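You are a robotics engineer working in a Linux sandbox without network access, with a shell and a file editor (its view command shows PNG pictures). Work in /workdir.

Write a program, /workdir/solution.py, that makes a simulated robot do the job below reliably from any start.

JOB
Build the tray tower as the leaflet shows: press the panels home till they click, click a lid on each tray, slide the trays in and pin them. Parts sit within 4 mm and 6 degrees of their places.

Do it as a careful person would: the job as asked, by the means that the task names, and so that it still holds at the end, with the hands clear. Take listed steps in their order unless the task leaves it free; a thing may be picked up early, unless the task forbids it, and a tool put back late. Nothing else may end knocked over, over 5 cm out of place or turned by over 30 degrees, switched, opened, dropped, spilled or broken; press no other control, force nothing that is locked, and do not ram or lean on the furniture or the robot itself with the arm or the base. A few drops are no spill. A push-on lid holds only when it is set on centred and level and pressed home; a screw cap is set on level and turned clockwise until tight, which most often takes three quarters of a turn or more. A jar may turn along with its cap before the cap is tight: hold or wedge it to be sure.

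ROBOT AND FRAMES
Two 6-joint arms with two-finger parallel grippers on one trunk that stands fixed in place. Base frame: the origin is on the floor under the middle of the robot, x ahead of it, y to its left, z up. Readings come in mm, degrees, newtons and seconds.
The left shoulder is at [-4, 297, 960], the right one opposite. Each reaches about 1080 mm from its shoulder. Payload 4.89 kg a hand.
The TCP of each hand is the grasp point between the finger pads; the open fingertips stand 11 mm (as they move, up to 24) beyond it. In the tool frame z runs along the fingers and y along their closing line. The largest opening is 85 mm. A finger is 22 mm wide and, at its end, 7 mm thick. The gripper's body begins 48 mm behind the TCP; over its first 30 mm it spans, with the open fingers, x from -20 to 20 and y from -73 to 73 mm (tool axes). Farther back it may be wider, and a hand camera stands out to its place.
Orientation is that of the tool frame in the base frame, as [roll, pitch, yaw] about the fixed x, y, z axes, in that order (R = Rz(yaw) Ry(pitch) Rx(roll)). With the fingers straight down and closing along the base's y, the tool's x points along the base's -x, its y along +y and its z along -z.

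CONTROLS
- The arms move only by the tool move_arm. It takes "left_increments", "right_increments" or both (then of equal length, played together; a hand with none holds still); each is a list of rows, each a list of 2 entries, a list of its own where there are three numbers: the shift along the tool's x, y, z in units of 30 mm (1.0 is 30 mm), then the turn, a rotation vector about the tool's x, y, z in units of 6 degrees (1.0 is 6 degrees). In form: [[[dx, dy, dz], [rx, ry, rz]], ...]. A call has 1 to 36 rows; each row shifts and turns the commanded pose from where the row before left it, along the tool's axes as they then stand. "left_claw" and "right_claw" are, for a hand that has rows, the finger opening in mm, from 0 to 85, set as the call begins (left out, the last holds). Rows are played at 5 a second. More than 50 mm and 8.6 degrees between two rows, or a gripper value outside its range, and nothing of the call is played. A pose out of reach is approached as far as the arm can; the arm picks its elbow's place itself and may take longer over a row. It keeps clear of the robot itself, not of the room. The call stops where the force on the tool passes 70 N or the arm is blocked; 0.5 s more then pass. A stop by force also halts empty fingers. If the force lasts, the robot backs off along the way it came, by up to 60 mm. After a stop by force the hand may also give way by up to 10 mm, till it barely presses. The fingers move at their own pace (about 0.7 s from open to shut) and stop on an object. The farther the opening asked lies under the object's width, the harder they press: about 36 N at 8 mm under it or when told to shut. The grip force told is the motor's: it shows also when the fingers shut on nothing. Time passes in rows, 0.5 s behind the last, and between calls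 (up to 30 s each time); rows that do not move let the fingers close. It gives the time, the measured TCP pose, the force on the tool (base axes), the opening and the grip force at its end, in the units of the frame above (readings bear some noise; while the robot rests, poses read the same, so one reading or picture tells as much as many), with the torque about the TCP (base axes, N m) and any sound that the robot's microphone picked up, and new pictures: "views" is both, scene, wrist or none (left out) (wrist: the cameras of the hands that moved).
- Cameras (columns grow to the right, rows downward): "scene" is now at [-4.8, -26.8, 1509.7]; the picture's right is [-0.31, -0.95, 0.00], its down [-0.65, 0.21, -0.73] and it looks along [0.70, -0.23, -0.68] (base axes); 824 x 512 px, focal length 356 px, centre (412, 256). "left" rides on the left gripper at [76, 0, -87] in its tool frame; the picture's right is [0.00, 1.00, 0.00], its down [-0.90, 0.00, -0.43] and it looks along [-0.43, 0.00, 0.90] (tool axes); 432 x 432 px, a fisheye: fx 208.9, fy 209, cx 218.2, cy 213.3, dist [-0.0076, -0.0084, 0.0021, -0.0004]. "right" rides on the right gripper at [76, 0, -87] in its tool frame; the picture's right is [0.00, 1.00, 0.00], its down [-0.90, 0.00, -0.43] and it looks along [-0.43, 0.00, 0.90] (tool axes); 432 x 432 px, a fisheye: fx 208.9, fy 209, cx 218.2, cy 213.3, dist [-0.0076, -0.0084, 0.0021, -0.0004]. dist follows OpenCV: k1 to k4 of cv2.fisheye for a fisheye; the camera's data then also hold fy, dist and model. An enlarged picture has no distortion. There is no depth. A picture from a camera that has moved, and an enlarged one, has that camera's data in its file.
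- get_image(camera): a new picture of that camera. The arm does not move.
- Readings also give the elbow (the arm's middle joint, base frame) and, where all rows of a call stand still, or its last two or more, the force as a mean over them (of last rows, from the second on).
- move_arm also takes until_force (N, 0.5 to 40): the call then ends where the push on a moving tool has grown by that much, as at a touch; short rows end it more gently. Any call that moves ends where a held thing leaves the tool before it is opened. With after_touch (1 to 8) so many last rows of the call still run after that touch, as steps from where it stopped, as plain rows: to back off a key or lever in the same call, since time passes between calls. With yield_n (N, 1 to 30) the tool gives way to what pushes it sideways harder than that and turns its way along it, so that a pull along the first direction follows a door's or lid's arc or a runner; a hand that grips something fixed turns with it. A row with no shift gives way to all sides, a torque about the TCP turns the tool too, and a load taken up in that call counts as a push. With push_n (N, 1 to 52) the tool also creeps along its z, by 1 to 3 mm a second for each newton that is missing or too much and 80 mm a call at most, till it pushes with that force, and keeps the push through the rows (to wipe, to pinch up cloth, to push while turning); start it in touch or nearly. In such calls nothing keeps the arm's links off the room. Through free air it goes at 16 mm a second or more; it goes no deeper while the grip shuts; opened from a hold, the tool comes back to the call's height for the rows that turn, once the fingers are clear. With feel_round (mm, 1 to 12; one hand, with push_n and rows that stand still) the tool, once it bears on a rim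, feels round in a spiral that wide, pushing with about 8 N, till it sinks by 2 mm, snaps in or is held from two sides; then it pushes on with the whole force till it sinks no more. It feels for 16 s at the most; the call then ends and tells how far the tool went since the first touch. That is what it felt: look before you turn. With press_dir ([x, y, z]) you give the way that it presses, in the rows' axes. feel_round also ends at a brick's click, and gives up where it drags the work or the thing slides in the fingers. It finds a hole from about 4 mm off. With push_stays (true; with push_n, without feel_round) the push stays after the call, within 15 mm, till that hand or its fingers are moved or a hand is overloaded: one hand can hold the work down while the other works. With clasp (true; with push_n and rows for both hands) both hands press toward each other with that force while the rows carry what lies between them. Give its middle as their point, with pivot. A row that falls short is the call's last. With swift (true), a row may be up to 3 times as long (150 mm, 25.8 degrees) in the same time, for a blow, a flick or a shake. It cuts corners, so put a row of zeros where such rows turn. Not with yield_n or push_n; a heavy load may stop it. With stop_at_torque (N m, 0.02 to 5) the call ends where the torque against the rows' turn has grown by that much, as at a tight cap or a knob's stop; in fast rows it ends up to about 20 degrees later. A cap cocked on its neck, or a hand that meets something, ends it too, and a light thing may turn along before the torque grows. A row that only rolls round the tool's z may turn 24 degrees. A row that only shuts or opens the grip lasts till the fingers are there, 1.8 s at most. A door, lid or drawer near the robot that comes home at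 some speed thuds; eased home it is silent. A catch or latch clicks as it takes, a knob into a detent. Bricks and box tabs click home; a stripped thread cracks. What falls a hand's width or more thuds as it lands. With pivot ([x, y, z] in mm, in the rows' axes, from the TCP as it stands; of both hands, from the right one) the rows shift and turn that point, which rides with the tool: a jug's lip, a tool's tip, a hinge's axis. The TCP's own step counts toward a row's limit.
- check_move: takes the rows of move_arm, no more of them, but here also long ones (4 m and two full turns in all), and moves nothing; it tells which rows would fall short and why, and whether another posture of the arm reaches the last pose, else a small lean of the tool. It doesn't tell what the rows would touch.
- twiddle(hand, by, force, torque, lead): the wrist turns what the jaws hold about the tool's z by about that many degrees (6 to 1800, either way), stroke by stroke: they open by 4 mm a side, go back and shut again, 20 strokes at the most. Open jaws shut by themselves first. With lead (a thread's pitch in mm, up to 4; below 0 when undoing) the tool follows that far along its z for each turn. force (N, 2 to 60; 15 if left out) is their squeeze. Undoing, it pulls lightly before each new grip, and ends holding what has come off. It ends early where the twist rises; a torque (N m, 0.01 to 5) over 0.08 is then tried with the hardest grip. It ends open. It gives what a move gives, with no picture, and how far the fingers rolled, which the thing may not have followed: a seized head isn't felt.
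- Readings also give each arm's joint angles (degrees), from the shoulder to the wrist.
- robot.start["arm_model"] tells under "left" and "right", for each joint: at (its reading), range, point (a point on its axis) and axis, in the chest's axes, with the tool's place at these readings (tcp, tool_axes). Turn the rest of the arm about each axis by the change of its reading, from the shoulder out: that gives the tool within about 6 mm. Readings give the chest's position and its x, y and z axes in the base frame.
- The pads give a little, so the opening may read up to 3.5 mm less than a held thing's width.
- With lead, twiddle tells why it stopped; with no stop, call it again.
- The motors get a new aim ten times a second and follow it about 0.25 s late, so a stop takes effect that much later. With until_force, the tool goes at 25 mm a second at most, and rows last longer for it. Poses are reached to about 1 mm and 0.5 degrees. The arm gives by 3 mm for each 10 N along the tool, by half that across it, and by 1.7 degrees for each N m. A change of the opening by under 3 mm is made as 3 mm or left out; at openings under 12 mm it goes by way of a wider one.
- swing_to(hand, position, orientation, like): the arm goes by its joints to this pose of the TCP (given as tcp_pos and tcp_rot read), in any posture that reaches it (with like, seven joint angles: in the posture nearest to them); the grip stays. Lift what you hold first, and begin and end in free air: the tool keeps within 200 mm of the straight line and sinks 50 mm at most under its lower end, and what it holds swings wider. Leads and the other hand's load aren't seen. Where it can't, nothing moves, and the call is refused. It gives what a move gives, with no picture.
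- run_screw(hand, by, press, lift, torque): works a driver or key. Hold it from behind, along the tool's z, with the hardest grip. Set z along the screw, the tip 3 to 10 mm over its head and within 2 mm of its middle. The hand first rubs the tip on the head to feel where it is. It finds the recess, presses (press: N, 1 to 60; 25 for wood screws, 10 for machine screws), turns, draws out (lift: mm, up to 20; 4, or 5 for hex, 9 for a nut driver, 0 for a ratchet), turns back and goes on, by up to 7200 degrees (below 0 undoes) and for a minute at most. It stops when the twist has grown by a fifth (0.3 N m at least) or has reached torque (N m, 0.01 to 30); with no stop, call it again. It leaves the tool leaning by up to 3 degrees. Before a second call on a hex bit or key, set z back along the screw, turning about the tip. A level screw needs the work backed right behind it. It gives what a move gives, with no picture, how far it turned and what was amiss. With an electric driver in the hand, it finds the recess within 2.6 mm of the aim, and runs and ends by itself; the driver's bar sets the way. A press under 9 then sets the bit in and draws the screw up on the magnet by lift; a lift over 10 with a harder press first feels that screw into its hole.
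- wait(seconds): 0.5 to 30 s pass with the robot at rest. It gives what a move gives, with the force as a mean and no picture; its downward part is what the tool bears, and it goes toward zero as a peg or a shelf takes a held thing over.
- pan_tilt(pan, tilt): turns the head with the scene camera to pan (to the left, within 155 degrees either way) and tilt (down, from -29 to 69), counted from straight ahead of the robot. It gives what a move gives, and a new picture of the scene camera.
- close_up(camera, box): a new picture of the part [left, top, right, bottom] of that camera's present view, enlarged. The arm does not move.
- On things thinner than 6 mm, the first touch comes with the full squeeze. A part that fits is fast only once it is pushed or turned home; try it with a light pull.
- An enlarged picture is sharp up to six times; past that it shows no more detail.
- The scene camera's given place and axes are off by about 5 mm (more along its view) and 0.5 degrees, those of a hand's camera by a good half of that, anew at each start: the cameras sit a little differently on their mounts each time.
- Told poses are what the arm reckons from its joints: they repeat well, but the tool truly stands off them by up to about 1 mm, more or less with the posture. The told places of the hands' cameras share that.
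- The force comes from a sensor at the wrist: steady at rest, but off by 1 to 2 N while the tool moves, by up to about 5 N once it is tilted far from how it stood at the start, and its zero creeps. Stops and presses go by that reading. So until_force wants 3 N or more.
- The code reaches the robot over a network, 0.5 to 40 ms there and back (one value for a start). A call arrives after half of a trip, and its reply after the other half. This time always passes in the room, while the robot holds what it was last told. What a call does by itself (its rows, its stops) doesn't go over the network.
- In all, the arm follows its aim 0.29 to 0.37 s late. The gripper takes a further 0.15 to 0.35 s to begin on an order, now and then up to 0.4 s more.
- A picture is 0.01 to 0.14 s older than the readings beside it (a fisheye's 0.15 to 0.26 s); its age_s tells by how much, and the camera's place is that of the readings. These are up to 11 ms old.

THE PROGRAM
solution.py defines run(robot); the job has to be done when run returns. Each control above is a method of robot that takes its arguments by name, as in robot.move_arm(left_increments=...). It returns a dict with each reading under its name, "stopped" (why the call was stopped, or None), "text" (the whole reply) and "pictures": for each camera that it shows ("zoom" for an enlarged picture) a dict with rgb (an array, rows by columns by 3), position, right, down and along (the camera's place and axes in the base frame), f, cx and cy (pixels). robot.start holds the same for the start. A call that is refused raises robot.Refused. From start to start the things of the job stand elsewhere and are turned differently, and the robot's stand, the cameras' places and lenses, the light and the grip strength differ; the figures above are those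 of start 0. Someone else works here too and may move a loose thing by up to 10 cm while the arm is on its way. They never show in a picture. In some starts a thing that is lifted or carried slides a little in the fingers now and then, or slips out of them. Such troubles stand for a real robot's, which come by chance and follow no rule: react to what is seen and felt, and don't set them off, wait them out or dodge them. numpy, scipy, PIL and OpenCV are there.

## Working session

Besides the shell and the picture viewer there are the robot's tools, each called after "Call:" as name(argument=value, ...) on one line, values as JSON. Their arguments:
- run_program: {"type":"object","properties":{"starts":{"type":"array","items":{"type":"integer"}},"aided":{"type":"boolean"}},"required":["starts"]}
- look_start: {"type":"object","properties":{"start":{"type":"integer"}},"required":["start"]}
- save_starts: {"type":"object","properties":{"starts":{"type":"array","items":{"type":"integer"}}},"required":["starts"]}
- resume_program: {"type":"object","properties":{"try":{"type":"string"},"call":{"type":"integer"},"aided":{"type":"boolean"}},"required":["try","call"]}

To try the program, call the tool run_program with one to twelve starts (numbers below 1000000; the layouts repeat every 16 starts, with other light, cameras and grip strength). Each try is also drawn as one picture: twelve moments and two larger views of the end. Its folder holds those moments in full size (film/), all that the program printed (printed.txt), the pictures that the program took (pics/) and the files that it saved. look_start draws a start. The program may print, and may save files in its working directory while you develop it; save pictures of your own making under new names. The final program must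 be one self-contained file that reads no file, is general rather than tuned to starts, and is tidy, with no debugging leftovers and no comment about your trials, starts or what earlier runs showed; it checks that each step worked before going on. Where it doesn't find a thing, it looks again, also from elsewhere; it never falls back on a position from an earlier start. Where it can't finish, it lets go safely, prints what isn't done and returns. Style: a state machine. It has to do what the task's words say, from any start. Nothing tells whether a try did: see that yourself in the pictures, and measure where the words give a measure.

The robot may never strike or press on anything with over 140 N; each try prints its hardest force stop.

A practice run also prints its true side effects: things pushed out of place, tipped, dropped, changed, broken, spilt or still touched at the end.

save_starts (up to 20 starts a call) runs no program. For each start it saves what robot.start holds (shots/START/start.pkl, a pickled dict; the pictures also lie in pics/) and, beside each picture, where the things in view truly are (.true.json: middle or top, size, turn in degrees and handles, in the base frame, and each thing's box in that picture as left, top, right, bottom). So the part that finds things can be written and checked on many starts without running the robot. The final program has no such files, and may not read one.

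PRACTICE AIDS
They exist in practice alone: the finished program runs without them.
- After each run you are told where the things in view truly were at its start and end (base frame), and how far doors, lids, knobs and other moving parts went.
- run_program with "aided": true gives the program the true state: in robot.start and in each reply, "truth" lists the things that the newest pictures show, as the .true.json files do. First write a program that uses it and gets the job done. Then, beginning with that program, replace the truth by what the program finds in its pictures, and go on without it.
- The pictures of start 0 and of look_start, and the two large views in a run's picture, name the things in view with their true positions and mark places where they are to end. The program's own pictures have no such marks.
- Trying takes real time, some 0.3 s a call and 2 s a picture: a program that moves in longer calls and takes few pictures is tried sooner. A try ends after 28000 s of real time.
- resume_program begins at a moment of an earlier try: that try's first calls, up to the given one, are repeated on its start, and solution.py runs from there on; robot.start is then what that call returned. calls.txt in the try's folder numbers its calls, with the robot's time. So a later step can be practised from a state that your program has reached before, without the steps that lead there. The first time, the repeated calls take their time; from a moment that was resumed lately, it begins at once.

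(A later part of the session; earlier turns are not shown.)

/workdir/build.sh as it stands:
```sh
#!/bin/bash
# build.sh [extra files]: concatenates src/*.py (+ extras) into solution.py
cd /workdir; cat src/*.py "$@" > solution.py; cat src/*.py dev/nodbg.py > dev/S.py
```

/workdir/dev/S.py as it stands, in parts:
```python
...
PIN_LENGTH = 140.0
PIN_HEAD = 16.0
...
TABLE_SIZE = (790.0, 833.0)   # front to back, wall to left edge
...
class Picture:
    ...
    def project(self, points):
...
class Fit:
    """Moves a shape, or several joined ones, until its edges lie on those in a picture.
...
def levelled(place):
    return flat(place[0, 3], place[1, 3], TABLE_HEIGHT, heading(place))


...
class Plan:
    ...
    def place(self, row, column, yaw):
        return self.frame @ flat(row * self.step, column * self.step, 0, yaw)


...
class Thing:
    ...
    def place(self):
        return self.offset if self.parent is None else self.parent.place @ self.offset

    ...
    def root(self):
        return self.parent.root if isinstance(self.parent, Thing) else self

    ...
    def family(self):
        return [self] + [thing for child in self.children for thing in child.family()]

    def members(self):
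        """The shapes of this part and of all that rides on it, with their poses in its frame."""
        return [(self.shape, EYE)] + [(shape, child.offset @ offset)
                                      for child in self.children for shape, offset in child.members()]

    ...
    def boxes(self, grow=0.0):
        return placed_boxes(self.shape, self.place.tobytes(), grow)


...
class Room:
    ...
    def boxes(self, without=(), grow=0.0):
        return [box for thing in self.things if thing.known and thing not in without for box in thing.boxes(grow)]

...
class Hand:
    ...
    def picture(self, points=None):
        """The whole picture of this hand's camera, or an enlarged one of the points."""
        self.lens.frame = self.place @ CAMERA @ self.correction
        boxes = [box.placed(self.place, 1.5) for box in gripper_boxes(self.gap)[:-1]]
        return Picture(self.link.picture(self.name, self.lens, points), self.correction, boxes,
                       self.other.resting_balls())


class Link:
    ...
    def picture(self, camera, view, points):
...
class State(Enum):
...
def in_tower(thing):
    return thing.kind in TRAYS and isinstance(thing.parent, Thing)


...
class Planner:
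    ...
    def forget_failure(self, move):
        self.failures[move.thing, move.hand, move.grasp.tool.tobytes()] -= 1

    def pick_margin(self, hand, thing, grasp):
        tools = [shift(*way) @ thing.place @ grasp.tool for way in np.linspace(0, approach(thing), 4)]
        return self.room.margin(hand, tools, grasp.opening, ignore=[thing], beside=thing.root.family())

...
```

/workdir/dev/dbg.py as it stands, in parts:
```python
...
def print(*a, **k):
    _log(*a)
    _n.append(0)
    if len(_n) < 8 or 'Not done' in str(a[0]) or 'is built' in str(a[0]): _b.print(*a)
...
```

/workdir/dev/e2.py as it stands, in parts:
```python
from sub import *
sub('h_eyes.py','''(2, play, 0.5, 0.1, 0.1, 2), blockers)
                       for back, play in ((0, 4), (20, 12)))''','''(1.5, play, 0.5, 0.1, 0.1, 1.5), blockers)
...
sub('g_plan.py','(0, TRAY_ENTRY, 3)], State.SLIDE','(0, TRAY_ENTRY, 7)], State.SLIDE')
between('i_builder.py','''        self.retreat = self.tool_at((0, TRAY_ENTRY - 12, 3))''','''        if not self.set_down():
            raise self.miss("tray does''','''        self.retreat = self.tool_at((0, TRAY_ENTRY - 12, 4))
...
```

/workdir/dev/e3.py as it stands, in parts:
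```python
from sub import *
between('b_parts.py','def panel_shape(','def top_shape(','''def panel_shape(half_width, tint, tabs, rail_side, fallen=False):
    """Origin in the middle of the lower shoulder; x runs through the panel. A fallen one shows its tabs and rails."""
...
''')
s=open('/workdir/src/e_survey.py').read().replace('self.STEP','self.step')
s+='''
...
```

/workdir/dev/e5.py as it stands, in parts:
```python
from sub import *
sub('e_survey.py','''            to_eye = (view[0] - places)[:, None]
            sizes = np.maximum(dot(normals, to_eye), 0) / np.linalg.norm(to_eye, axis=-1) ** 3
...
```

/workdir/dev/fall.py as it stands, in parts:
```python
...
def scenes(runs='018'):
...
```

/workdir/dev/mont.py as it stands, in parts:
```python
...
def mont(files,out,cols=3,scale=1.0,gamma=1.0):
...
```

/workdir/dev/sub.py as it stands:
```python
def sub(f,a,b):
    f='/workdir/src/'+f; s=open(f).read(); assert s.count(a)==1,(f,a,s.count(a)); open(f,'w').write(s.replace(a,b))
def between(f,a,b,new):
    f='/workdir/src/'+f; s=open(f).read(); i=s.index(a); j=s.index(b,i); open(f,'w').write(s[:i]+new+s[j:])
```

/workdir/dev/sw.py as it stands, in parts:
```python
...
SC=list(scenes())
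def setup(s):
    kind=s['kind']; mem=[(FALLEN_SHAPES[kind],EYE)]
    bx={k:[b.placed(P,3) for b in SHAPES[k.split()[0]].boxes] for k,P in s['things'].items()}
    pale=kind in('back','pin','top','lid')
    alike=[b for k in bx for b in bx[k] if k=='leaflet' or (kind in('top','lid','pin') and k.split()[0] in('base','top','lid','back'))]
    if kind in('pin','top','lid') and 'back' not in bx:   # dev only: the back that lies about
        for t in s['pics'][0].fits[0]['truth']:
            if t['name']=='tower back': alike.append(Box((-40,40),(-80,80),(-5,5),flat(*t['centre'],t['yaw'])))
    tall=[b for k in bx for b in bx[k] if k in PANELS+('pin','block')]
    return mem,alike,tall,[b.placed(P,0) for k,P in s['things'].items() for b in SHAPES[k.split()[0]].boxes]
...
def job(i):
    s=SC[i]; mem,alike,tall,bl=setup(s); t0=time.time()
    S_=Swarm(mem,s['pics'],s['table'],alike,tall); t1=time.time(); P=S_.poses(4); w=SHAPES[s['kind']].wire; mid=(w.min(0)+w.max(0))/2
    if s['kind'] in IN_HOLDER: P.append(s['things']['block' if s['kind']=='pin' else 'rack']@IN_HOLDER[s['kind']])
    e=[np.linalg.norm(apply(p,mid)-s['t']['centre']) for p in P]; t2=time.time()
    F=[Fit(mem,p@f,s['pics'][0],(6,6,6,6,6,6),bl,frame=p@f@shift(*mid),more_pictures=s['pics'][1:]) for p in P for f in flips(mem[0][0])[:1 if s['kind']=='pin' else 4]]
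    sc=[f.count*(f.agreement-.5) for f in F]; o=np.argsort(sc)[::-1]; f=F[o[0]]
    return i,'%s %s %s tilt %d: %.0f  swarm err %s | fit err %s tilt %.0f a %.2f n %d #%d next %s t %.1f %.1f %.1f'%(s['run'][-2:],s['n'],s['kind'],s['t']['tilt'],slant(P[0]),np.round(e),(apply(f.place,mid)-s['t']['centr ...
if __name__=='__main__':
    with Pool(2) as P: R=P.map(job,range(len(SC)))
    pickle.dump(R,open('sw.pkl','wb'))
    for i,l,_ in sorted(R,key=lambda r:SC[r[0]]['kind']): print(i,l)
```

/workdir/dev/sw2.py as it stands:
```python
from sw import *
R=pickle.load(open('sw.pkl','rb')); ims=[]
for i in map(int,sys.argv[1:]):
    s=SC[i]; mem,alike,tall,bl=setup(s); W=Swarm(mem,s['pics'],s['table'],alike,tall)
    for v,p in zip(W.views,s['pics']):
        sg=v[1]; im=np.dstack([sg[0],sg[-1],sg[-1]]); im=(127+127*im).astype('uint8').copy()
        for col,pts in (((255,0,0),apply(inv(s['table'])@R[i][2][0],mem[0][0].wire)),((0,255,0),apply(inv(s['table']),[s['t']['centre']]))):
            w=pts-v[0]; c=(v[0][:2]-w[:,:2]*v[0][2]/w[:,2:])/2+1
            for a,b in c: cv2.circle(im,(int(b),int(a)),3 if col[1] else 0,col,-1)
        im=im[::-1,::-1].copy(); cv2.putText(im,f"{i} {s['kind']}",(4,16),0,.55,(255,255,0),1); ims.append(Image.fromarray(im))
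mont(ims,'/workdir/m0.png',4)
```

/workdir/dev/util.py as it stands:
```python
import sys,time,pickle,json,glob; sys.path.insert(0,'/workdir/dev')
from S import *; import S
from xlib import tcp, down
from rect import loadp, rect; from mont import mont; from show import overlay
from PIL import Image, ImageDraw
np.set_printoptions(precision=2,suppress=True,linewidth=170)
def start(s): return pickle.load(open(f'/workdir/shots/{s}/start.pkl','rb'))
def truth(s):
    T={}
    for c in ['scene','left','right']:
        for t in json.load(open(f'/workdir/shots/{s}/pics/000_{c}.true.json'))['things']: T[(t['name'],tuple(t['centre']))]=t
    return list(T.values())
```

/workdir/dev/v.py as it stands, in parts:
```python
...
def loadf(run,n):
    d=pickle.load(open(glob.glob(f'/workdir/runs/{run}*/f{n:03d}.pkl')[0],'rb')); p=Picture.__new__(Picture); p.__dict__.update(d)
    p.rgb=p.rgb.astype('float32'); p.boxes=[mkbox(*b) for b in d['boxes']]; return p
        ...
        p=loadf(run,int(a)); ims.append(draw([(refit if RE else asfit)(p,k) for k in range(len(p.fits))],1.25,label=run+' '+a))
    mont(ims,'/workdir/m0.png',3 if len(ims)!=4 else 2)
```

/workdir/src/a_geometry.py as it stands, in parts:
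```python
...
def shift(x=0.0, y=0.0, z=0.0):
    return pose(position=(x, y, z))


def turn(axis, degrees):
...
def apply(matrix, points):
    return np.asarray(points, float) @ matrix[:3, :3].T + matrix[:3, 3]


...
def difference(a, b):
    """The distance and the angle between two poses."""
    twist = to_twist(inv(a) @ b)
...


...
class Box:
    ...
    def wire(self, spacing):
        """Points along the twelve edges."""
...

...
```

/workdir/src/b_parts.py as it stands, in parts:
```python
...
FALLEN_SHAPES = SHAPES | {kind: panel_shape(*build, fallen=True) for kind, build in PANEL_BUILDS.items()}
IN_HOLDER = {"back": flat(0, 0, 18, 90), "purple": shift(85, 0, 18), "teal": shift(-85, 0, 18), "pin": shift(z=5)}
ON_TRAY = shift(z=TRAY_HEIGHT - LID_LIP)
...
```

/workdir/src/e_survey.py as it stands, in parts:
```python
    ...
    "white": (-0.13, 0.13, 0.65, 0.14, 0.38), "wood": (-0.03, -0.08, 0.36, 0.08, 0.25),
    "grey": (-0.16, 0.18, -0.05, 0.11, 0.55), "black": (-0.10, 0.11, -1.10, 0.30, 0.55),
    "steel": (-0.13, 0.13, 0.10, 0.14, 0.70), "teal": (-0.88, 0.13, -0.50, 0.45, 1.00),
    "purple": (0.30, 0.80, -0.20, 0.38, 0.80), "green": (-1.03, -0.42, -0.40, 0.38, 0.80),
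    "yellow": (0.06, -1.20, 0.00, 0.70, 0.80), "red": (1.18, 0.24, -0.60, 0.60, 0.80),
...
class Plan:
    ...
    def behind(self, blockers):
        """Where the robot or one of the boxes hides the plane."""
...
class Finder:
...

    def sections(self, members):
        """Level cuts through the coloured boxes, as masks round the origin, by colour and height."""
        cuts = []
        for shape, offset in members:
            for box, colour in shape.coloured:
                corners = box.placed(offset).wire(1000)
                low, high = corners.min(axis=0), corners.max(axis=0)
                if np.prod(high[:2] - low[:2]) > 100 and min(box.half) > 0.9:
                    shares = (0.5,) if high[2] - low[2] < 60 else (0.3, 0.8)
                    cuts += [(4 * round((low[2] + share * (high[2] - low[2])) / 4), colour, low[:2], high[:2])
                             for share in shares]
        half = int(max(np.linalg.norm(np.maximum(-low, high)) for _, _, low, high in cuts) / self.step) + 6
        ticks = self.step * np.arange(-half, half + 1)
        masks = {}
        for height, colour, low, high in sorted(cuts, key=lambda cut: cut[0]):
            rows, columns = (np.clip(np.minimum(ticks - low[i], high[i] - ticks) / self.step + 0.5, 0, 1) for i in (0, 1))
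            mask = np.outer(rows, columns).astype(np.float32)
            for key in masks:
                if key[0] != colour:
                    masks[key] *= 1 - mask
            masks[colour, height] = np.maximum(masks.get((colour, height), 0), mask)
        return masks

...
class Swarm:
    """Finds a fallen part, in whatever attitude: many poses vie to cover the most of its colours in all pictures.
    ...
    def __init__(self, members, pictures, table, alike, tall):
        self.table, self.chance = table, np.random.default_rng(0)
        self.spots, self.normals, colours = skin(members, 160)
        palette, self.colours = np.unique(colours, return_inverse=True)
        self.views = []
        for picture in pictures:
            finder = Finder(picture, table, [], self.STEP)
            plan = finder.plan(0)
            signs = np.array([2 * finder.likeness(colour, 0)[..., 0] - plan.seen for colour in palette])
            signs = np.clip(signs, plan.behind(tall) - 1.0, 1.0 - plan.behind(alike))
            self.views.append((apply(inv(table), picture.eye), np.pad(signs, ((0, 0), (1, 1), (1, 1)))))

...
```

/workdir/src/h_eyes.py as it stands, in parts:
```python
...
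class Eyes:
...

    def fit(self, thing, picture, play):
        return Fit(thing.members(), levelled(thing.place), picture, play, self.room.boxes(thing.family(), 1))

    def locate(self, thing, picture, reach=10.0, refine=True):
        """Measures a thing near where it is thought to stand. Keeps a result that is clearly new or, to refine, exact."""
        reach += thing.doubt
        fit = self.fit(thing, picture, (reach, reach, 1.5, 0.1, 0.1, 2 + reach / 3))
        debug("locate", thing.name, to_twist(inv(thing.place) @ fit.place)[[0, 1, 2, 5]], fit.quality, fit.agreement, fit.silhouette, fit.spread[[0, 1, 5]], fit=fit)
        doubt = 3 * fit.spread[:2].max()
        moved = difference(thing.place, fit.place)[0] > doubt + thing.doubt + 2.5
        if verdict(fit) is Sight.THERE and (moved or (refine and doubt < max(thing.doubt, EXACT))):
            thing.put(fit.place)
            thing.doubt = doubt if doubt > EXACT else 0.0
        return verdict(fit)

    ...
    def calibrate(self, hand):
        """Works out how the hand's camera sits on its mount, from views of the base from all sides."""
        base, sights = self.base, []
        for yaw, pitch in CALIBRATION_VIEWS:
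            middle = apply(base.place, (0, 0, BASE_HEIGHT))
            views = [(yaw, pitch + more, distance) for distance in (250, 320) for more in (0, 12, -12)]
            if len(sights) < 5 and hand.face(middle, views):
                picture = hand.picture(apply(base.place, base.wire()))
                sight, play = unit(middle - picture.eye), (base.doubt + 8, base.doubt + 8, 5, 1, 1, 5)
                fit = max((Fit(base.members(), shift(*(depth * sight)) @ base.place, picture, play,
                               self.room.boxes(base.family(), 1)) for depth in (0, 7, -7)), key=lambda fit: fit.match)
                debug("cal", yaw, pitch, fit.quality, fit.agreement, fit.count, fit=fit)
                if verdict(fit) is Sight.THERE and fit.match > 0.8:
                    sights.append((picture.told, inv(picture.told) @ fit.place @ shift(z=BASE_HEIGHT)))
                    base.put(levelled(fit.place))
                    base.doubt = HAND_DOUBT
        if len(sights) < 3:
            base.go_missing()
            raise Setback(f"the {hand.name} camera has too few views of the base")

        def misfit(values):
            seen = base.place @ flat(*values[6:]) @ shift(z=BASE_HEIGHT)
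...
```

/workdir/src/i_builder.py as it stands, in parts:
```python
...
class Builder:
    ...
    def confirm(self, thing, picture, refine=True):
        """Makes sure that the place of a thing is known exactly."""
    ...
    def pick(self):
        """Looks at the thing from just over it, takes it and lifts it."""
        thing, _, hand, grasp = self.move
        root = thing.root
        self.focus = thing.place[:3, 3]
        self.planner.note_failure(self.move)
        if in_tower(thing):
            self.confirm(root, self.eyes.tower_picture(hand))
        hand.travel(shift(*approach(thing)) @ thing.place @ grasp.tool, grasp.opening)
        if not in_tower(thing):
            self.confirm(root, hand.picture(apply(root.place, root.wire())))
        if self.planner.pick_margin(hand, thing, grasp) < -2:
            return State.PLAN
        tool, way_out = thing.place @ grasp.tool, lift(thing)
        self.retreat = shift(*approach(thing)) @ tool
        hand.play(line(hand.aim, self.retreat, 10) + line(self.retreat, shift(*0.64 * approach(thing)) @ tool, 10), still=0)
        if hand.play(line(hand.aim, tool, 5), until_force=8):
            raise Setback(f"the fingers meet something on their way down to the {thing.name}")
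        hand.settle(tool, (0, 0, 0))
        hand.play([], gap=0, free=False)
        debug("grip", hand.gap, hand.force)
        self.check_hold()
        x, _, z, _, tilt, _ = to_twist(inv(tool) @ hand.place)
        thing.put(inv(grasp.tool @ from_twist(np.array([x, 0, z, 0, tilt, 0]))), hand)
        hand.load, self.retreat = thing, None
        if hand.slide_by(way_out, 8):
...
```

```bash
cd /workdir/dev && python3 - <<'EOF'
from sub import *
sub('b_parts.py','''IN_HOLDER = {''','''NEARLY_SYMMETRIC = {"top": shift(y=9) @ turn("z", 180), "base": turn("z", 180)}
IN_HOLDER = {''')
sub('h_eyes.py','''    def fit(self, thing, picture, play):
        return Fit(thing.members(), levelled(thing.place), picture, play, self.room.boxes(thing.family(), 1))
''','''    def fit(self, thing, place, picture, play):
        """Fits a thing near the place; the bare base and the top also the other way round."""
        blockers = self.room.boxes(thing.family(), 1)
        fit = Fit(thing.members(), place, picture, play, blockers)
        if thing.kind in NEARLY_SYMMETRIC and not thing.children:
            turned = Fit(thing.members(), fit.place @ NEARLY_SYMMETRIC[thing.kind], picture, play, blockers)
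            if turned.count > 100 and turned.agreement > fit.agreement + 0.08:
                return turned
        return fit
''')
sub('h_eyes.py','''        fit = self.fit(thing, picture, (reach, reach, 1.5, 0.1, 0.1, 2 + reach / 3))
''','''        fit = self.fit(thing, levelled(thing.place), picture, (reach, reach, 1.5, 0.1, 0.1, 2 + reach / 3))
''')
sub('h_eyes.py','''        moved = difference(thing.place, fit.place)[0] > doubt + thing.doubt + 2.5
''','''        distance, angle = difference(thing.place, fit.place)
        moved = distance > doubt + thing.doubt + 2.5 or angle > 90
''')
sub('h_eyes.py','''                fit = max((Fit(base.members(), shift(*(depth * sight)) @ base.place, picture, play,
                               self.room.boxes(base.family(), 1)) for depth in (0, 7, -7)), key=lambda fit: fit.match)
''','''                fit = max((self.fit(base, shift(*(depth * sight)) @ base.place, picture, play) for depth in (0, 7, -7)),
                          key=lambda fit: fit.match)
''')
sub('h_eyes.py','''                    sights.append((picture.told,''','''                    if difference(base.place, fit.place)[1] > 90:
                        sights = []
                    sights.append((picture.told,''')
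sub('i_builder.py','''        if not in_tower(thing):
            self.confirm(root, hand.picture(apply(root.place, root.wire())))
        if self.planner.pick_margin(hand, thing, grasp) < -2:
            return State.PLAN
''','''        if not in_tower(thing):
            self.confirm(root, hand.picture(apply(root.place, root.wire())))
        distance, angle = difference(expected, thing.place)
        if distance > 25 or angle > 15:
            self.planner.forget_failure(self.move)
            return State.PLAN
        if self.planner.pick_margin(hand, thing, grasp) < -2:
            return State.PLAN
''')
sub('i_builder.py','''        root = thing.root
        self.focus = thing.place[:3, 3]
''','''        root, expected = thing.root, thing.place
        self.focus = expected[:3, 3]
''')
EOF
cd /workdir; ./build.sh dev/dbg.py; grep -h "LANDED" runs/018*/log.txt | grep -E "back|purple|teal|pin" | sed 's/.*LANDED//' | cut -c1-200 | sort | sed "s/'name': '[a-z ]*', //; s/'size': [^]]*\], //"
```

```text
 back {'centre': [496.0, 707.0, 822.0], 'yaw': -53.0, 'tilt': 0, 'foot_top_z': [747.0, 897.0]}
 back {'centre': [704.0, 66.0, 766.0], 'yaw': -82.0, 'tilt': 89, 'foot_top_z': [758.0, 775.0]}
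 back {'centre': [726.0, 18.0, 743.0], 'yaw': -87.0, 'tilt': 90, 'foot_top_z': [740.0, 746.0]}
 back {'centre': [732.0, 56.0, 754.0], 'yaw': -89.0, 'tilt': 98, 'foot_top_z': [740.0, 768.0]}
 back {'centre': [820.0, 18.0, 822.0], 'yaw': -79.0, 'tilt': 0, 'foot_top_z': [747.0, 898.0]}
 back {'centre': [856.0, -3.0, 822.0], 'yaw': -93.0, 'tilt': 7, 'foot_top_z': [747.0, 897.0]}
 back {'centre': [864.0, 88.0, 756.0], 'yaw': -86.0, 'tilt': 100, 'foot_top_z': [740.0, 773.0]}
 back {'centre': [881.0, 59.0, 822.0], 'yaw': -97.0, 'tilt': 0, 'foot_top_z': [747.0, 897.0]}
 pin {'centre': [457.0, 484.0, 746.0], 'yaw': 54.0, 'tilt': 87, 'foot_top_z': [730.0, 762.0]}
 pin {'centre': [592.0, 0.0, 746.0], 'yaw': 123.0, 'tilt': 87, 'foot_top_z': [730.0, 763.0]}
 pin {'centre': [611.0, 64.0, 815.0], 'yaw': -106.0, 'tilt': 0, 'foot_top_z': [745.0, 885.0]}
 pin {'centre': [663.0, 102.0, 771.0], 'yaw': 85.0, 'tilt': 110, 'foot_top_z': [738.0, 805.0]}
 pin {'centre': [678.0, 1.0, 774.0], 'yaw': 34.0, 'tilt': 105, 'foot_top_z': [744.0, 803.0]}
 pin {'centre': [682.0, 46.0, 746.0], 'yaw': -162.0, 'tilt': 87, 'foot_top_z': [730.0, 763.0]}
 pin {'centre': [685.0, 88.0, 815.0], 'yaw': -83.0, 'tilt': 2, 'foot_top_z': [745.0, 885.0]}
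 pin {'centre': [695.0, -99.0, 761.0], 'yaw': 174.0, 'tilt': 84, 'foot_top_z': [743.0, 779.0]}
 purple {'centre': [616.0, 554.0, 763.0], 'yaw': -22.0, 'tilt': 90, 'foot_top_z': [758.0, 769.0]}
 purple {'centre': [761.0, -210.0, 828.0], 'yaw': -82.0, 'tilt': 12, 'foot_top_z': [747.0, 910.0]}
 purple {'centre': [788.0, 0.0, 822.0], 'yaw': -86.0, 'tilt': 0, 'foot_top_z': [747.0, 897.0]}
 purple {'centre': [808.0, -199.0, 763.0], 'yaw': 121.0, 'tilt': 90, 'foot_top_z': [758.0, 769.0]}
 purple {'centre': [821.0, -261.0, 829.0], 'yaw': -109.0, 'tilt': 12, 'foot_top_z': [747.0, 911.0]}
 purple {'centre': [823.0, -104.0, 763.0], 'yaw': -43.0, 'tilt': 90, 'foot_top_z': [758.0, 769.0]}
 purple {'centre': [837.0, -11.0, 822.0], 'yaw': -89.0, 'tilt': 0, 'foot_top_z': [747.0, 897.0]}
 purple {'centre': [871.0, -23.0, 822.0], 'yaw': -97.0, 'tilt': 0, 'foot_top_z': [747.0, 897.0]}
 teal {'centre': [575.0, 725.0, 758.0], 'yaw': -143.0, 'tilt': 90, 'foot_top_z': [740.0, 776.0]}
 teal {'centre': [760.0, 9.0, 757.0], 'yaw': 5.0, 'tilt': 97, 'foot_top_z': [741.0, 773.0]}
 teal {'centre': [779.0, 76.0, 769.0], 'yaw': 4.0, 'tilt': 90, 'foot_top_z': [758.0, 780.0]}
 teal {'centre': [784.0, -32.0, 767.0], 'yaw': -83.0, 'tilt': 87, 'foot_top_z': [757.0, 776.0]}
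 teal {'centre': [807.0, 61.0, 832.0], 'yaw': -73.0, 'tilt': 10, 'foot_top_z': [757.0, 907.0]}
 teal {'centre': [864.0, 46.0, 831.0], 'yaw': -93.0, 'tilt': 14, 'foot_top_z': [756.0, 905.0]}
 teal {'centre': [891.0, 141.0, 822.0], 'yaw': -97.0, 'tilt': 0, 'foot_top_z': [747.0, 897.0]}
```

```bash
cd /workdir; for r in 017_start47 017_start51 017_start44 016_start35; do echo == $r; grep -n -E "^[a-z]+:|\* |move " runs/$r/log.txt | grep -v snap | cut -c1-200 | head -24; done
```

```text
== 017_start47
53:   move back base left (0, 6, 24, 0.0, False) 30.00 30.00 
57:     * move_arm stopped in row 7 (left hand): the held thing left the tool; the commanded pose is now the measured one []
58:pick: the back does not come up
153:search: cannot find: top, back
240:search: cannot find: back
336:search: cannot find: back
415:search: cannot find: back
490:search: cannot find: back
553:   move back base left (0, 6, 24, 0.0, False) 28.92 30.00 
556:pick: the back is not where it was
643:search: cannot find: back
719:search: cannot find: back
793:search: cannot find: back
862:search: cannot find: back
938:search: cannot find: back
1019:search: cannot find: back
1101:search: cannot find: back
1170:search: cannot find: back
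1246:search: cannot find: back
1325:search: cannot find: back
1407:search: cannot find: back
1490:search: cannot find: back
1565:search: cannot find: back
1635:search: cannot find: back
== 017_start51
47:   move back base right (0, 6, 24, 0.0, False) 30.00 30.00 
53:     * move_arm stopped in row 7 (right hand): the held thing left the tool; the commanded pose is now the measured one ['heard: thud']
54:carry: the right hand was stopped on its way: stopped in row 7 (right hand): the held thing left the tool; the commanded pose is now the measured one
150:search: cannot find: back
234:search: cannot find: back
324:search: cannot find: back
407:search: cannot find: back
491:search: cannot find: back
581:search: cannot find: back
662:search: cannot find: back
745:search: cannot find: back
822:search: cannot find: back
899:search: cannot find: back
982:search: cannot find: yellow, back
1060:search: cannot find: back
1148:search: cannot find: back
1229:search: cannot find: back
1313:search: cannot find: back
1404:search: cannot find: back
1489:search: cannot find: back
1578:search: cannot find: back
1657:search: cannot find: back
1740:search: cannot find: back
1824:search: cannot find: back
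== 017_start44
45:   move back base left (30, 6, 24, 3.0, False) 30.00 26.21 
75:   move purple base right (10, 6, 24, 1.0, False) 19.61 30.00 
97:   move teal base left (10, 6, 24, 1.0, False) 29.17 26.68 
120:   move top base right (0, 14, 31, 0.0, False) 30.00 24.00 
126:     * move_arm stopped in row 9 (right hand): the held thing left the tool; the commanded pose is now the measured one ['heard: thud']
127:carry: the right hand was stopped on its way: stopped in row 9 (right hand): the held thing left the tool; the commanded pose is now the measured one
143:   move top base right (0, 14, 31, 0.0, False) 30.00 24.00 
167:   move lid 1 green right (10, 36, 53, 3.0, False) 21.45 20.00 
188:   move green base right (35, 26, 40, 4.5, False) 5.88 20.00 
207:   move lid 4 yellow right (0, 12, 29, 0.0, False) 24.48 20.00 
228:   move yellow None right (0, 54, 68, 0.0, False) 30.00 20.00 
245:   move yellow base right (15, 26, 40, 2.5, False) 23.58 16.00 
265:   move lid 3 red right (30, 36, 53, 5.0, False) 28.56 21.16 
287:   move red None right (30, 36, 53, 6.0, False) 21.70 8.82 
304:   move red base right (40, 26, 40, 5.0, False) 18.29 24.00 
310:     * move_arm stopped in row 7 (right hand): the held thing left the tool; the commanded pose is now the measured one ['heard: thud']
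311:carry: the right hand was stopped on its way: stopped in row 7 (right hand): the held thing left the tool; the commanded pose is now the measured one
323:   move red base right (40, 26, 40, 5.0, False) 17.89 24.00 
327:     * move_arm stopped in row 8 (right hand): the held thing left the tool; the commanded pose is now the measured one []
328:pick: the red does not come up
338:   move red base right (35, 26, 40, 4.5, False) 9.52 20.00 
358:   move lid 2 None right (30, 12, 38, 12.0, True) 18.84 23.13 
376:   move lid 2 blue right (30, 12, 29, 3.0, False) 22.84 24.00 
399:   move blue base right (10, 26, 40, 2.0, False) 24.31 20.00 
== 016_start35
47:   move back base right (0, 6, 24, 0.0, False) 30.00 30.00 
69:   move purple base right (0, 6, 24, 0.0, False) 30.00 30.00 
92:   move teal base right (0, 6, 24, 0.0, False) 30.00 30.00 
114:   move top base right (0, 14, 31, 0.0, False) 30.00 24.00 
137:   move lid 1 green right (0, 12, 29, 0.0, False) 15.75 20.00 
158:   move green base right (25, 26, 40, 3.5, False) 19.82 9.08 
177:   move lid 2 yellow right (0, 12, 29, 0.0, False) 22.86 20.00 
197:   move yellow base right (15, 26, 40, 2.5, False) 28.00 16.00 
217:   move lid 4 red right (30, 36, 53, 5.0, False) 30.00 24.00 
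239:   move red None right (30, 36, 53, 6.0, False) 24.00 30.00 
243:     * move_arm stopped in row 8 (right hand): the held thing left the tool; the commanded pose is now the measured one []
244:pick: the red does not come up
254:   move red None right (40, 36, 53, 7.0, False) 20.00 24.32 
271:   move red base right (20, 26, 40, 3.0, False) 21.43 20.00 
275:     * move_arm stopped in row 6 (right hand): the held thing left the tool; the commanded pose is now the measured one []
276:pick: the red does not come up
286:   move red base right (15, 26, 40, 2.5, False) 17.51 16.00 
306:   move lid 3 blue right (10, 12, 29, 1.0, False) 30.00 20.00 
328:   move blue None right (10, 54, 68, 1.0, False) 30.00 21.72 
332:     * move_arm stopped in row 7 (right hand): the held thing left the tool; the commanded pose is now the measured one []
333:pick: the blue does not come up
341:   move blue None right (0, 54, 68, 0.0, False) 15.42 7.50 
357:   move blue base right (10, 26, 40, 2.0, False) 30.00 20.00 
377:   move pin base right (0, 18, 38, 0.0, False) 30.00 16.00 
```

```bash
cd /workdir/dev && cat > d2.py <<'EOF'
from fall import *
ims=[]
for s in scenes():
    if s['kind']!='pin' or s['t']['tilt']<20: continue
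    for p in s['pics']:
        c=p.project(np.array(s['t']['centre'],float)).astype(int); a=np.pad(p.rgb,((70,70),(70,70),(0,0)))[c[1]:c[1]+140,c[0]:c[0]+140]
        im=cv2.resize(a.astype('uint8'),None,fx=2.5,fy=2.5,interpolation=cv2.INTER_CUBIC); cv2.putText(im,s['run'][-2:],(4,16),0,.55,(255,255,0),1); ims.append(Image.fromarray(im))
mont(ims,'/workdir/m0.png',4)
EOF
python3 d2.py; python3 - <<'EOF'
import sys; sys.path.insert(0,'/workdir/dev')
from v import *
for n in (1,5,12,20): 
    p=loadf('017_start44',n); print(p.rgb.shape,p.focal)
EOF
```

```text
(432, 432, 3) [512.3 512.3]
(432, 432, 3) [408.2 408.2]
(432, 432, 3) [444.5 444.5]
(432, 432, 3) [408.9 408.9]
```

View /workdir/m0.png

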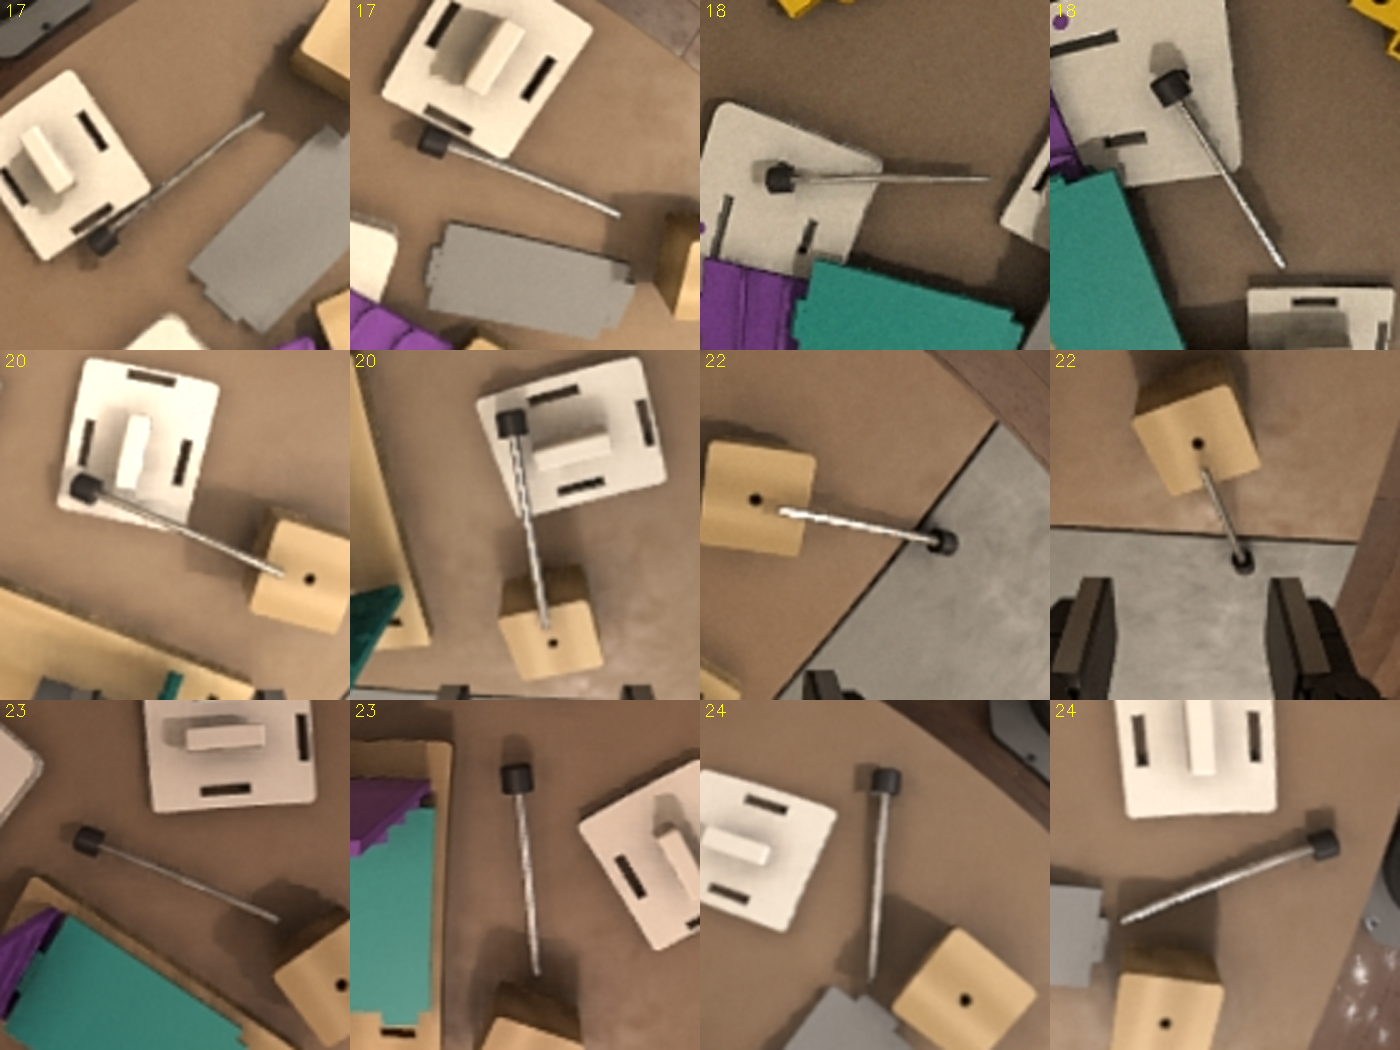

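```bash
cd /workdir/dev && cp -r ../src ../src_ctx7 && python3 - <<'EOF'
from sub import *
# ---- pin by local contrast
sub('e_survey.py','''    "grey": (-0.16, 0.18, -0.05, 0.11, 0.55), "black": (-0.10, 0.11, -1.10, 0.30, 0.55),
    "steel": (-0.13, 0.13, 0.10, 0.14, 0.70), "teal": (-0.88, 0.13, -0.50, 0.45, 1.00),
''','''    "grey": (-0.16, 0.18, -0.05, 0.11, 0.55), "black": (-0.10, 0.11, -1.10, 0.30, 0.55),
    "steel": (-0.13, 0.13, 0.10, 0.14, 0.70), "teal": (-0.88, 0.13, -0.50, 0.45, 1.00),
''')
sub('e_survey.py','''    def sections(self, members):''','''    def signs(self, colour):
        """From -1 to 1: how much each spot of the table speaks for the colour. The pin shows against what is round it."""
        plan, likeness = self.plan(0), self.likeness(colour, 0)[..., 0]
        if colour in ("steel", "black"):
            blue = (45 * plan.logs[..., 2]).astype(np.uint8)
            span = 18 if colour == "steel" else 46
            darker = (cv2.medianBlur(blue, int(span / self.step) | 1).astype(np.float32) - blue) / 45
            likeness = np.abs(darker) / 0.3 if colour == "steel" else cv2.morphologyEx(darker / 0.6, cv2.MORPH_OPEN, np.ones((5, 5)))
        return (2 * np.clip(likeness, 0, 1) - 1) * plan.seen

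    def sections(self, members):''')
sub('e_survey.py','''            signs = np.array([2 * finder.likeness(colour, 0)[..., 0] - plan.seen for colour in palette])
            signs = np.clip(signs, plan.behind(tall) - 1.0, 1.0 - plan.behind(alike))
''','''            signs = np.clip([finder.signs(colour) for colour in palette], plan.behind(tall) - 1.0, 1.0 - plan.behind(alike))
''')
EOF
cd ..; ./build.sh dev/dbg.py; cd dev; sed -i 's/with Pool(2) as P: R=P.map(job,range(len(SC)))/K=sys.argv[1:]\n    with Pool(2) as P: R=P.map(job,[i for i in range(len(SC)) if not K or SC[i]["kind"] in K])/; s/pickle.dump(R,open/pickle.dump({r[0]:r for r in R},open/' sw.py; python3 sw.py pin
```

```text
3 16 19 pin tilt 2: 5  swarm err [  9.  14.  12. 222.   2.] | fit err [ 1.  -0.3 -0.7] tilt 2 a 0.99 n 135 #0 next [66. 65. 20.] t 0.4 1.5 0.3
10 17 18 pin tilt 87: 88  swarm err [127. 127. 129. 138. 156.] | fit err [  15.9 -125.9    0.4] tilt 91 a 0.49 n 194 #0 next [ -1. -10. -12.] t 0.4 1.4 0.2
17 18 18 pin tilt 84: 100  swarm err [179. 169. 186. 175. 260.] | fit err [-164.4  -92.3   10. ] tilt 90 a 0.53 n 202 #2 next [  7. -13. -25.] t 0.3 1.3 0.2
24 20 18 pin tilt 105: 93  swarm err [260.  69. 268.  56.  94.] | fit err [-11.8  61.   -8. ] tilt 103 a 0.70 n 88 #1 next [18. 14. -8.] t 0.3 1.4 0.2
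29 21 23 pin tilt 0: 171  swarm err [10.  7. 17. 12.  1.] | fit err [-0.4 -0.4 -0.7] tilt 0 a 0.98 n 128 #4 next [62. 22. 21.] t 0.3 1.2 0.2
36 22 18 pin tilt 110: 143  swarm err [120.  56.  66.  49.  88.] | fit err [ 21.4 -42.7   2.9] tilt 119 a 0.62 n 95 #3 next [12. 11. -3.] t 0.3 1.4 0.2
43 23 19 pin tilt 87: 93  swarm err [ 18.  52. 105. 121. 133.] | fit err [-4.5 16.6  5.4] tilt 91 a 0.61 n 187 #0 next [ 22.  -6. -14.] t 0.3 1.2 0.1
49 24 16 pin tilt 87: 82  swarm err [  5.  28. 240. 215. 111.] | fit err [-0.5  0.6 -0.8] tilt 86 a 0.92 n 201 #0 next [ 84.   6. -13.] t 0.4 1.3 0.1
```

```bash
cd /workdir/dev && python3 sw2.py 10 17 24 43
```

```text
(no output)
```

View /workdir/m0.png

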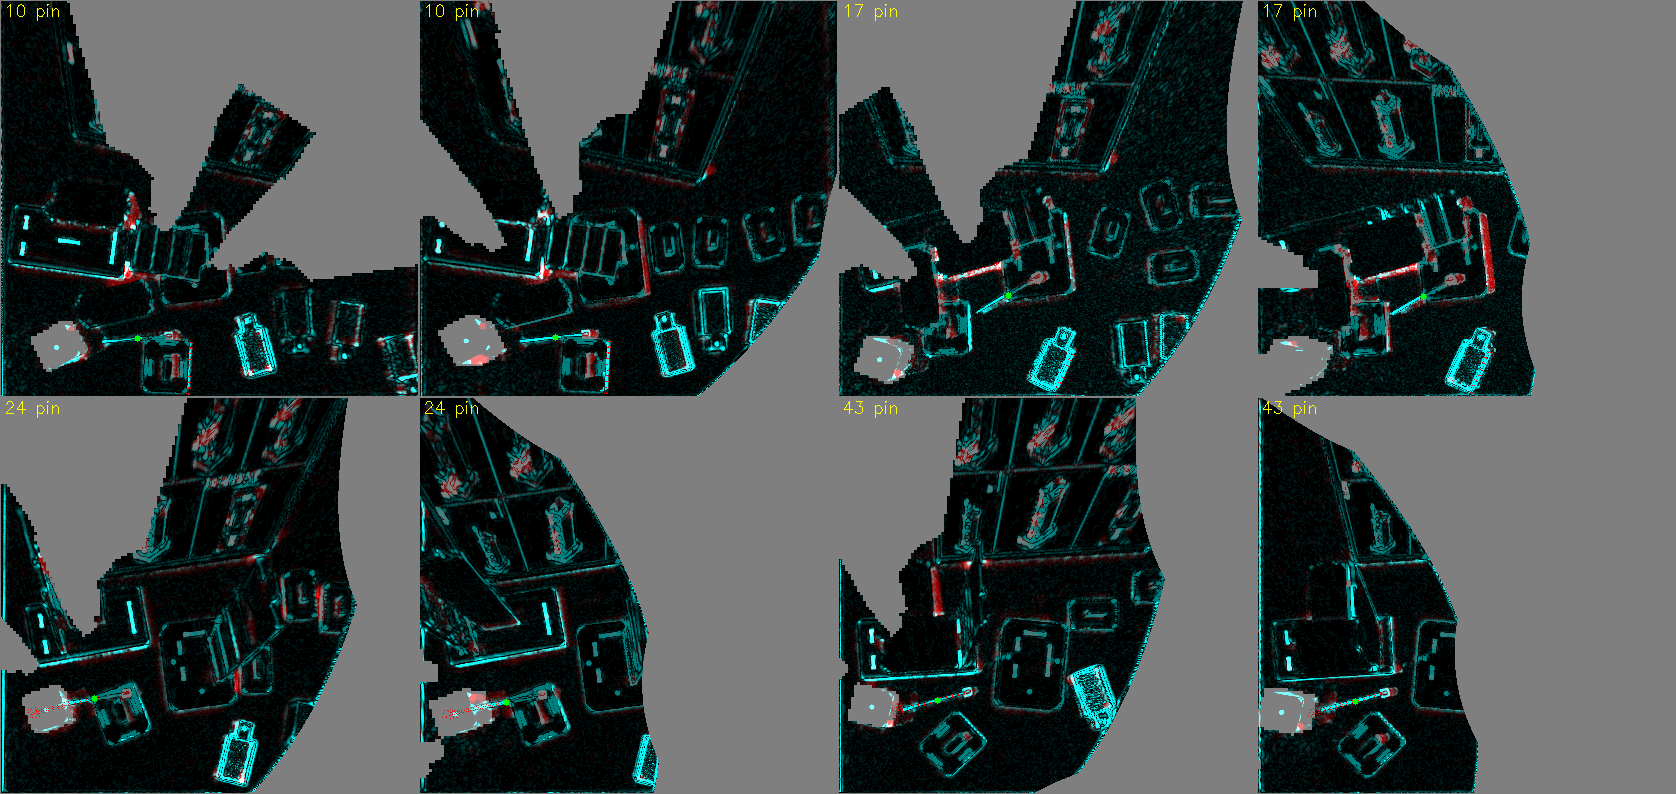

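```bash
cd /workdir/dev && python3 - <<'EOF'
from sub import *
between('e_survey.py','    def signs(self, colour):','    def sections(self, members):','''    def signs(self, colour):
        """From -1 to 1: how much each spot speaks for the colour. The pin's colours show against what is round them."""
        plan, likeness = self.plan(0), self.likeness(colour, 0)[..., 0]
        if colour in ("steel", "black"):
            channel, span = (2, 18) if colour == "steel" else (0, 46)
            levels = (45 * plan.logs[..., channel]).astype(np.uint8)
            darker = cv2.medianBlur(levels, int(span / self.step) | 1).astype(np.float32) - levels
            likeness = np.abs(darker) / 10 if colour == "steel" else cv2.blur(darker, (5, 5)) * likeness / 24
        return (2 * np.clip(likeness, 0, 1) - 1) * plan.seen

''')
s=open('/workdir/src/e_survey.py').read()
s+='''

class PinSwarm(Swarm):
    """The pin is too thin to be hit upon by chance."""

    def seeds(self, count):
        """Poses in all directions round the spots that look the most like its head."""
        points = self.chance.uniform(0, TABLE_SIZE + (PIN_LENGTH,), (1500000, 3))
        support = sum(self.signs(view, points, self.colours[np.argmax(self.spots[:, 2])]) for view in self.views)
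        points = points[np.argsort(-support)[:3000]]
        heads = []
        while len(points) and len(heads) < 8:
            near = np.linalg.norm(points - points[0], axis=1) < 20
            heads.append(points[near][:20].mean(axis=0))
            points = points[~near]
        heads = np.repeat(heads, count // 2, axis=0)
        turns = Rotation.from_quat(self.chance.normal(size=(len(heads), 4)))
        return turns, heads - turns.apply((0, 0, PIN_LENGTH - PIN_HEAD / 2))
'''
open('/workdir/src/e_survey.py','w').write(s)
s=open('sw.py').read()
s=s.replace("S_=Swarm(mem","S_=(PinSwarm if s['kind']=='pin' else Swarm)(mem").replace("if k=='leaflet' or (","if k=='leaflet' or kind=='pin' and ALL or (").replace("def setup","ALL=int(os.environ.get('ALL',1))\ndef setup")
open('sw.py','w').write(s)
EOF
cd ..; ./build.sh dev/dbg.py; cd dev; ALL=0 python3 sw.py pin; python3 sw.py pin;  python3 sw2.py 10 17 24 43
```

```text
3 16 19 pin tilt 2: 3  swarm err [ 4. 12. 19.  5.  2.] | fit err [ 1.  -0.3 -0.6] tilt 2 a 0.99 n 134 #4 next [65. 64. 51.] t 0.3 2.8 0.3
10 17 18 pin tilt 87: 90  swarm err [  8.   9. 135. 128. 156.] | fit err [-0.1 -1.  -0.4] tilt 85 a 0.88 n 182 #0 next [ 70.  68. -32.] t 0.3 2.8 0.2
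17 18 18 pin tilt 84: 79  swarm err [ 85.  78.  81.  90. 260.] | fit err [38.7 67.3 12.2] tilt 97 a 0.70 n 200 #2 next [41. 28. 23.] t 0.4 2.4 0.1
24 20 18 pin tilt 105: 94  swarm err [274. 271. 281. 275.  94.] | fit err [-119.6 -253.    39.9] tilt 75 a 0.63 n 67 #3 next [ 9. -2. -2.] t 0.3 2.3 0.1
29 21 23 pin tilt 0: 2  swarm err [ 3.  7. 17. 11.  1.] | fit err [-0.4 -0.4 -0.7] tilt 0 a 0.98 n 128 #4 next [62. 62. 61.] t 0.3 2.3 0.2
36 22 18 pin tilt 110: 87  swarm err [60. 47. 53. 45. 88.] | fit err [  9.4 -41.7  40.2] tilt 110 a 0.57 n 202 #2 next [14. -3. -6.] t 0.3 2.5 0.1
43 23 19 pin tilt 87: 94  swarm err [  9.   5.  21.   7. 133.] | fit err [-0.1 -0.4 -1.4] tilt 86 a 0.97 n 195 #3 next [92. 91. 86.] t 0.4 2.3 0.1
49 24 16 pin tilt 87: 88  swarm err [  2.   9.  13. 111.] | fit err [-0.5  0.6 -0.8] tilt 87 a 0.92 n 200 #0 next [83. 82. 82.] t 0.4 2.3 0.1
3 16 19 pin tilt 2: 6  swarm err [  8. 114.  14.  97.   2.] | fit err [ 1.  -0.3 -0.6] tilt 2 a 0.99 n 134 #4 next [65. 64. 52.] t 0.4 2.4 0.4
10 17 18 pin tilt 87: 84  swarm err [  3.   2.  10.  13. 156.] | fit err [-0.1 -1.  -0.7] tilt 85 a 0.90 n 182 #0 next [73. 70. 68.] t 0.3 2.3 0.2
17 18 18 pin tilt 84: 81  swarm err [ 84.  80.  77.  89. 260.] | fit err [38.7 67.3 12.1] tilt 97 a 0.67 n 203 #2 next [35. 27. 25.] t 0.3 2.2 0.1
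24 20 18 pin tilt 105: 132  swarm err [286. 295. 290. 293.  94.] | fit err [-103.7 -251.6   86.2] tilt 136 a 1.00 n 31 #0 next [16. 12.  7.] t 0.4 2.2 0.2
29 21 23 pin tilt 0: 9  swarm err [10.  7. 16.  9.  1.] | fit err [-0.4 -0.4 -0.8] tilt 0 a 0.98 n 129 #3 next [62. 62. 48.] t 0.3 2.2 0.3
36 22 18 pin tilt 110: 121  swarm err [106. 121.  65.  84.  88.] | fit err [  3.  -40.4  50.5] tilt 52 a 0.51 n 116 #2 next [ 1. -2. -3.] t 0.3 2.2 0.1
43 23 19 pin tilt 87: 93  swarm err [  5.   3.  11.  16. 133.] | fit err [ 0.  -0.6 -1.8] tilt 87 a 0.96 n 192 #0 next [89. 86. 57.] t 0.4 2.1 0.1
49 24 16 pin tilt 87: 90  swarm err [  2.   5. 111.] | fit err [-0.5  0.7 -0.9] tilt 86 a 0.92 n 201 #1 next [ 84.  83. -45.] t 0.5 2.1 0.1
```

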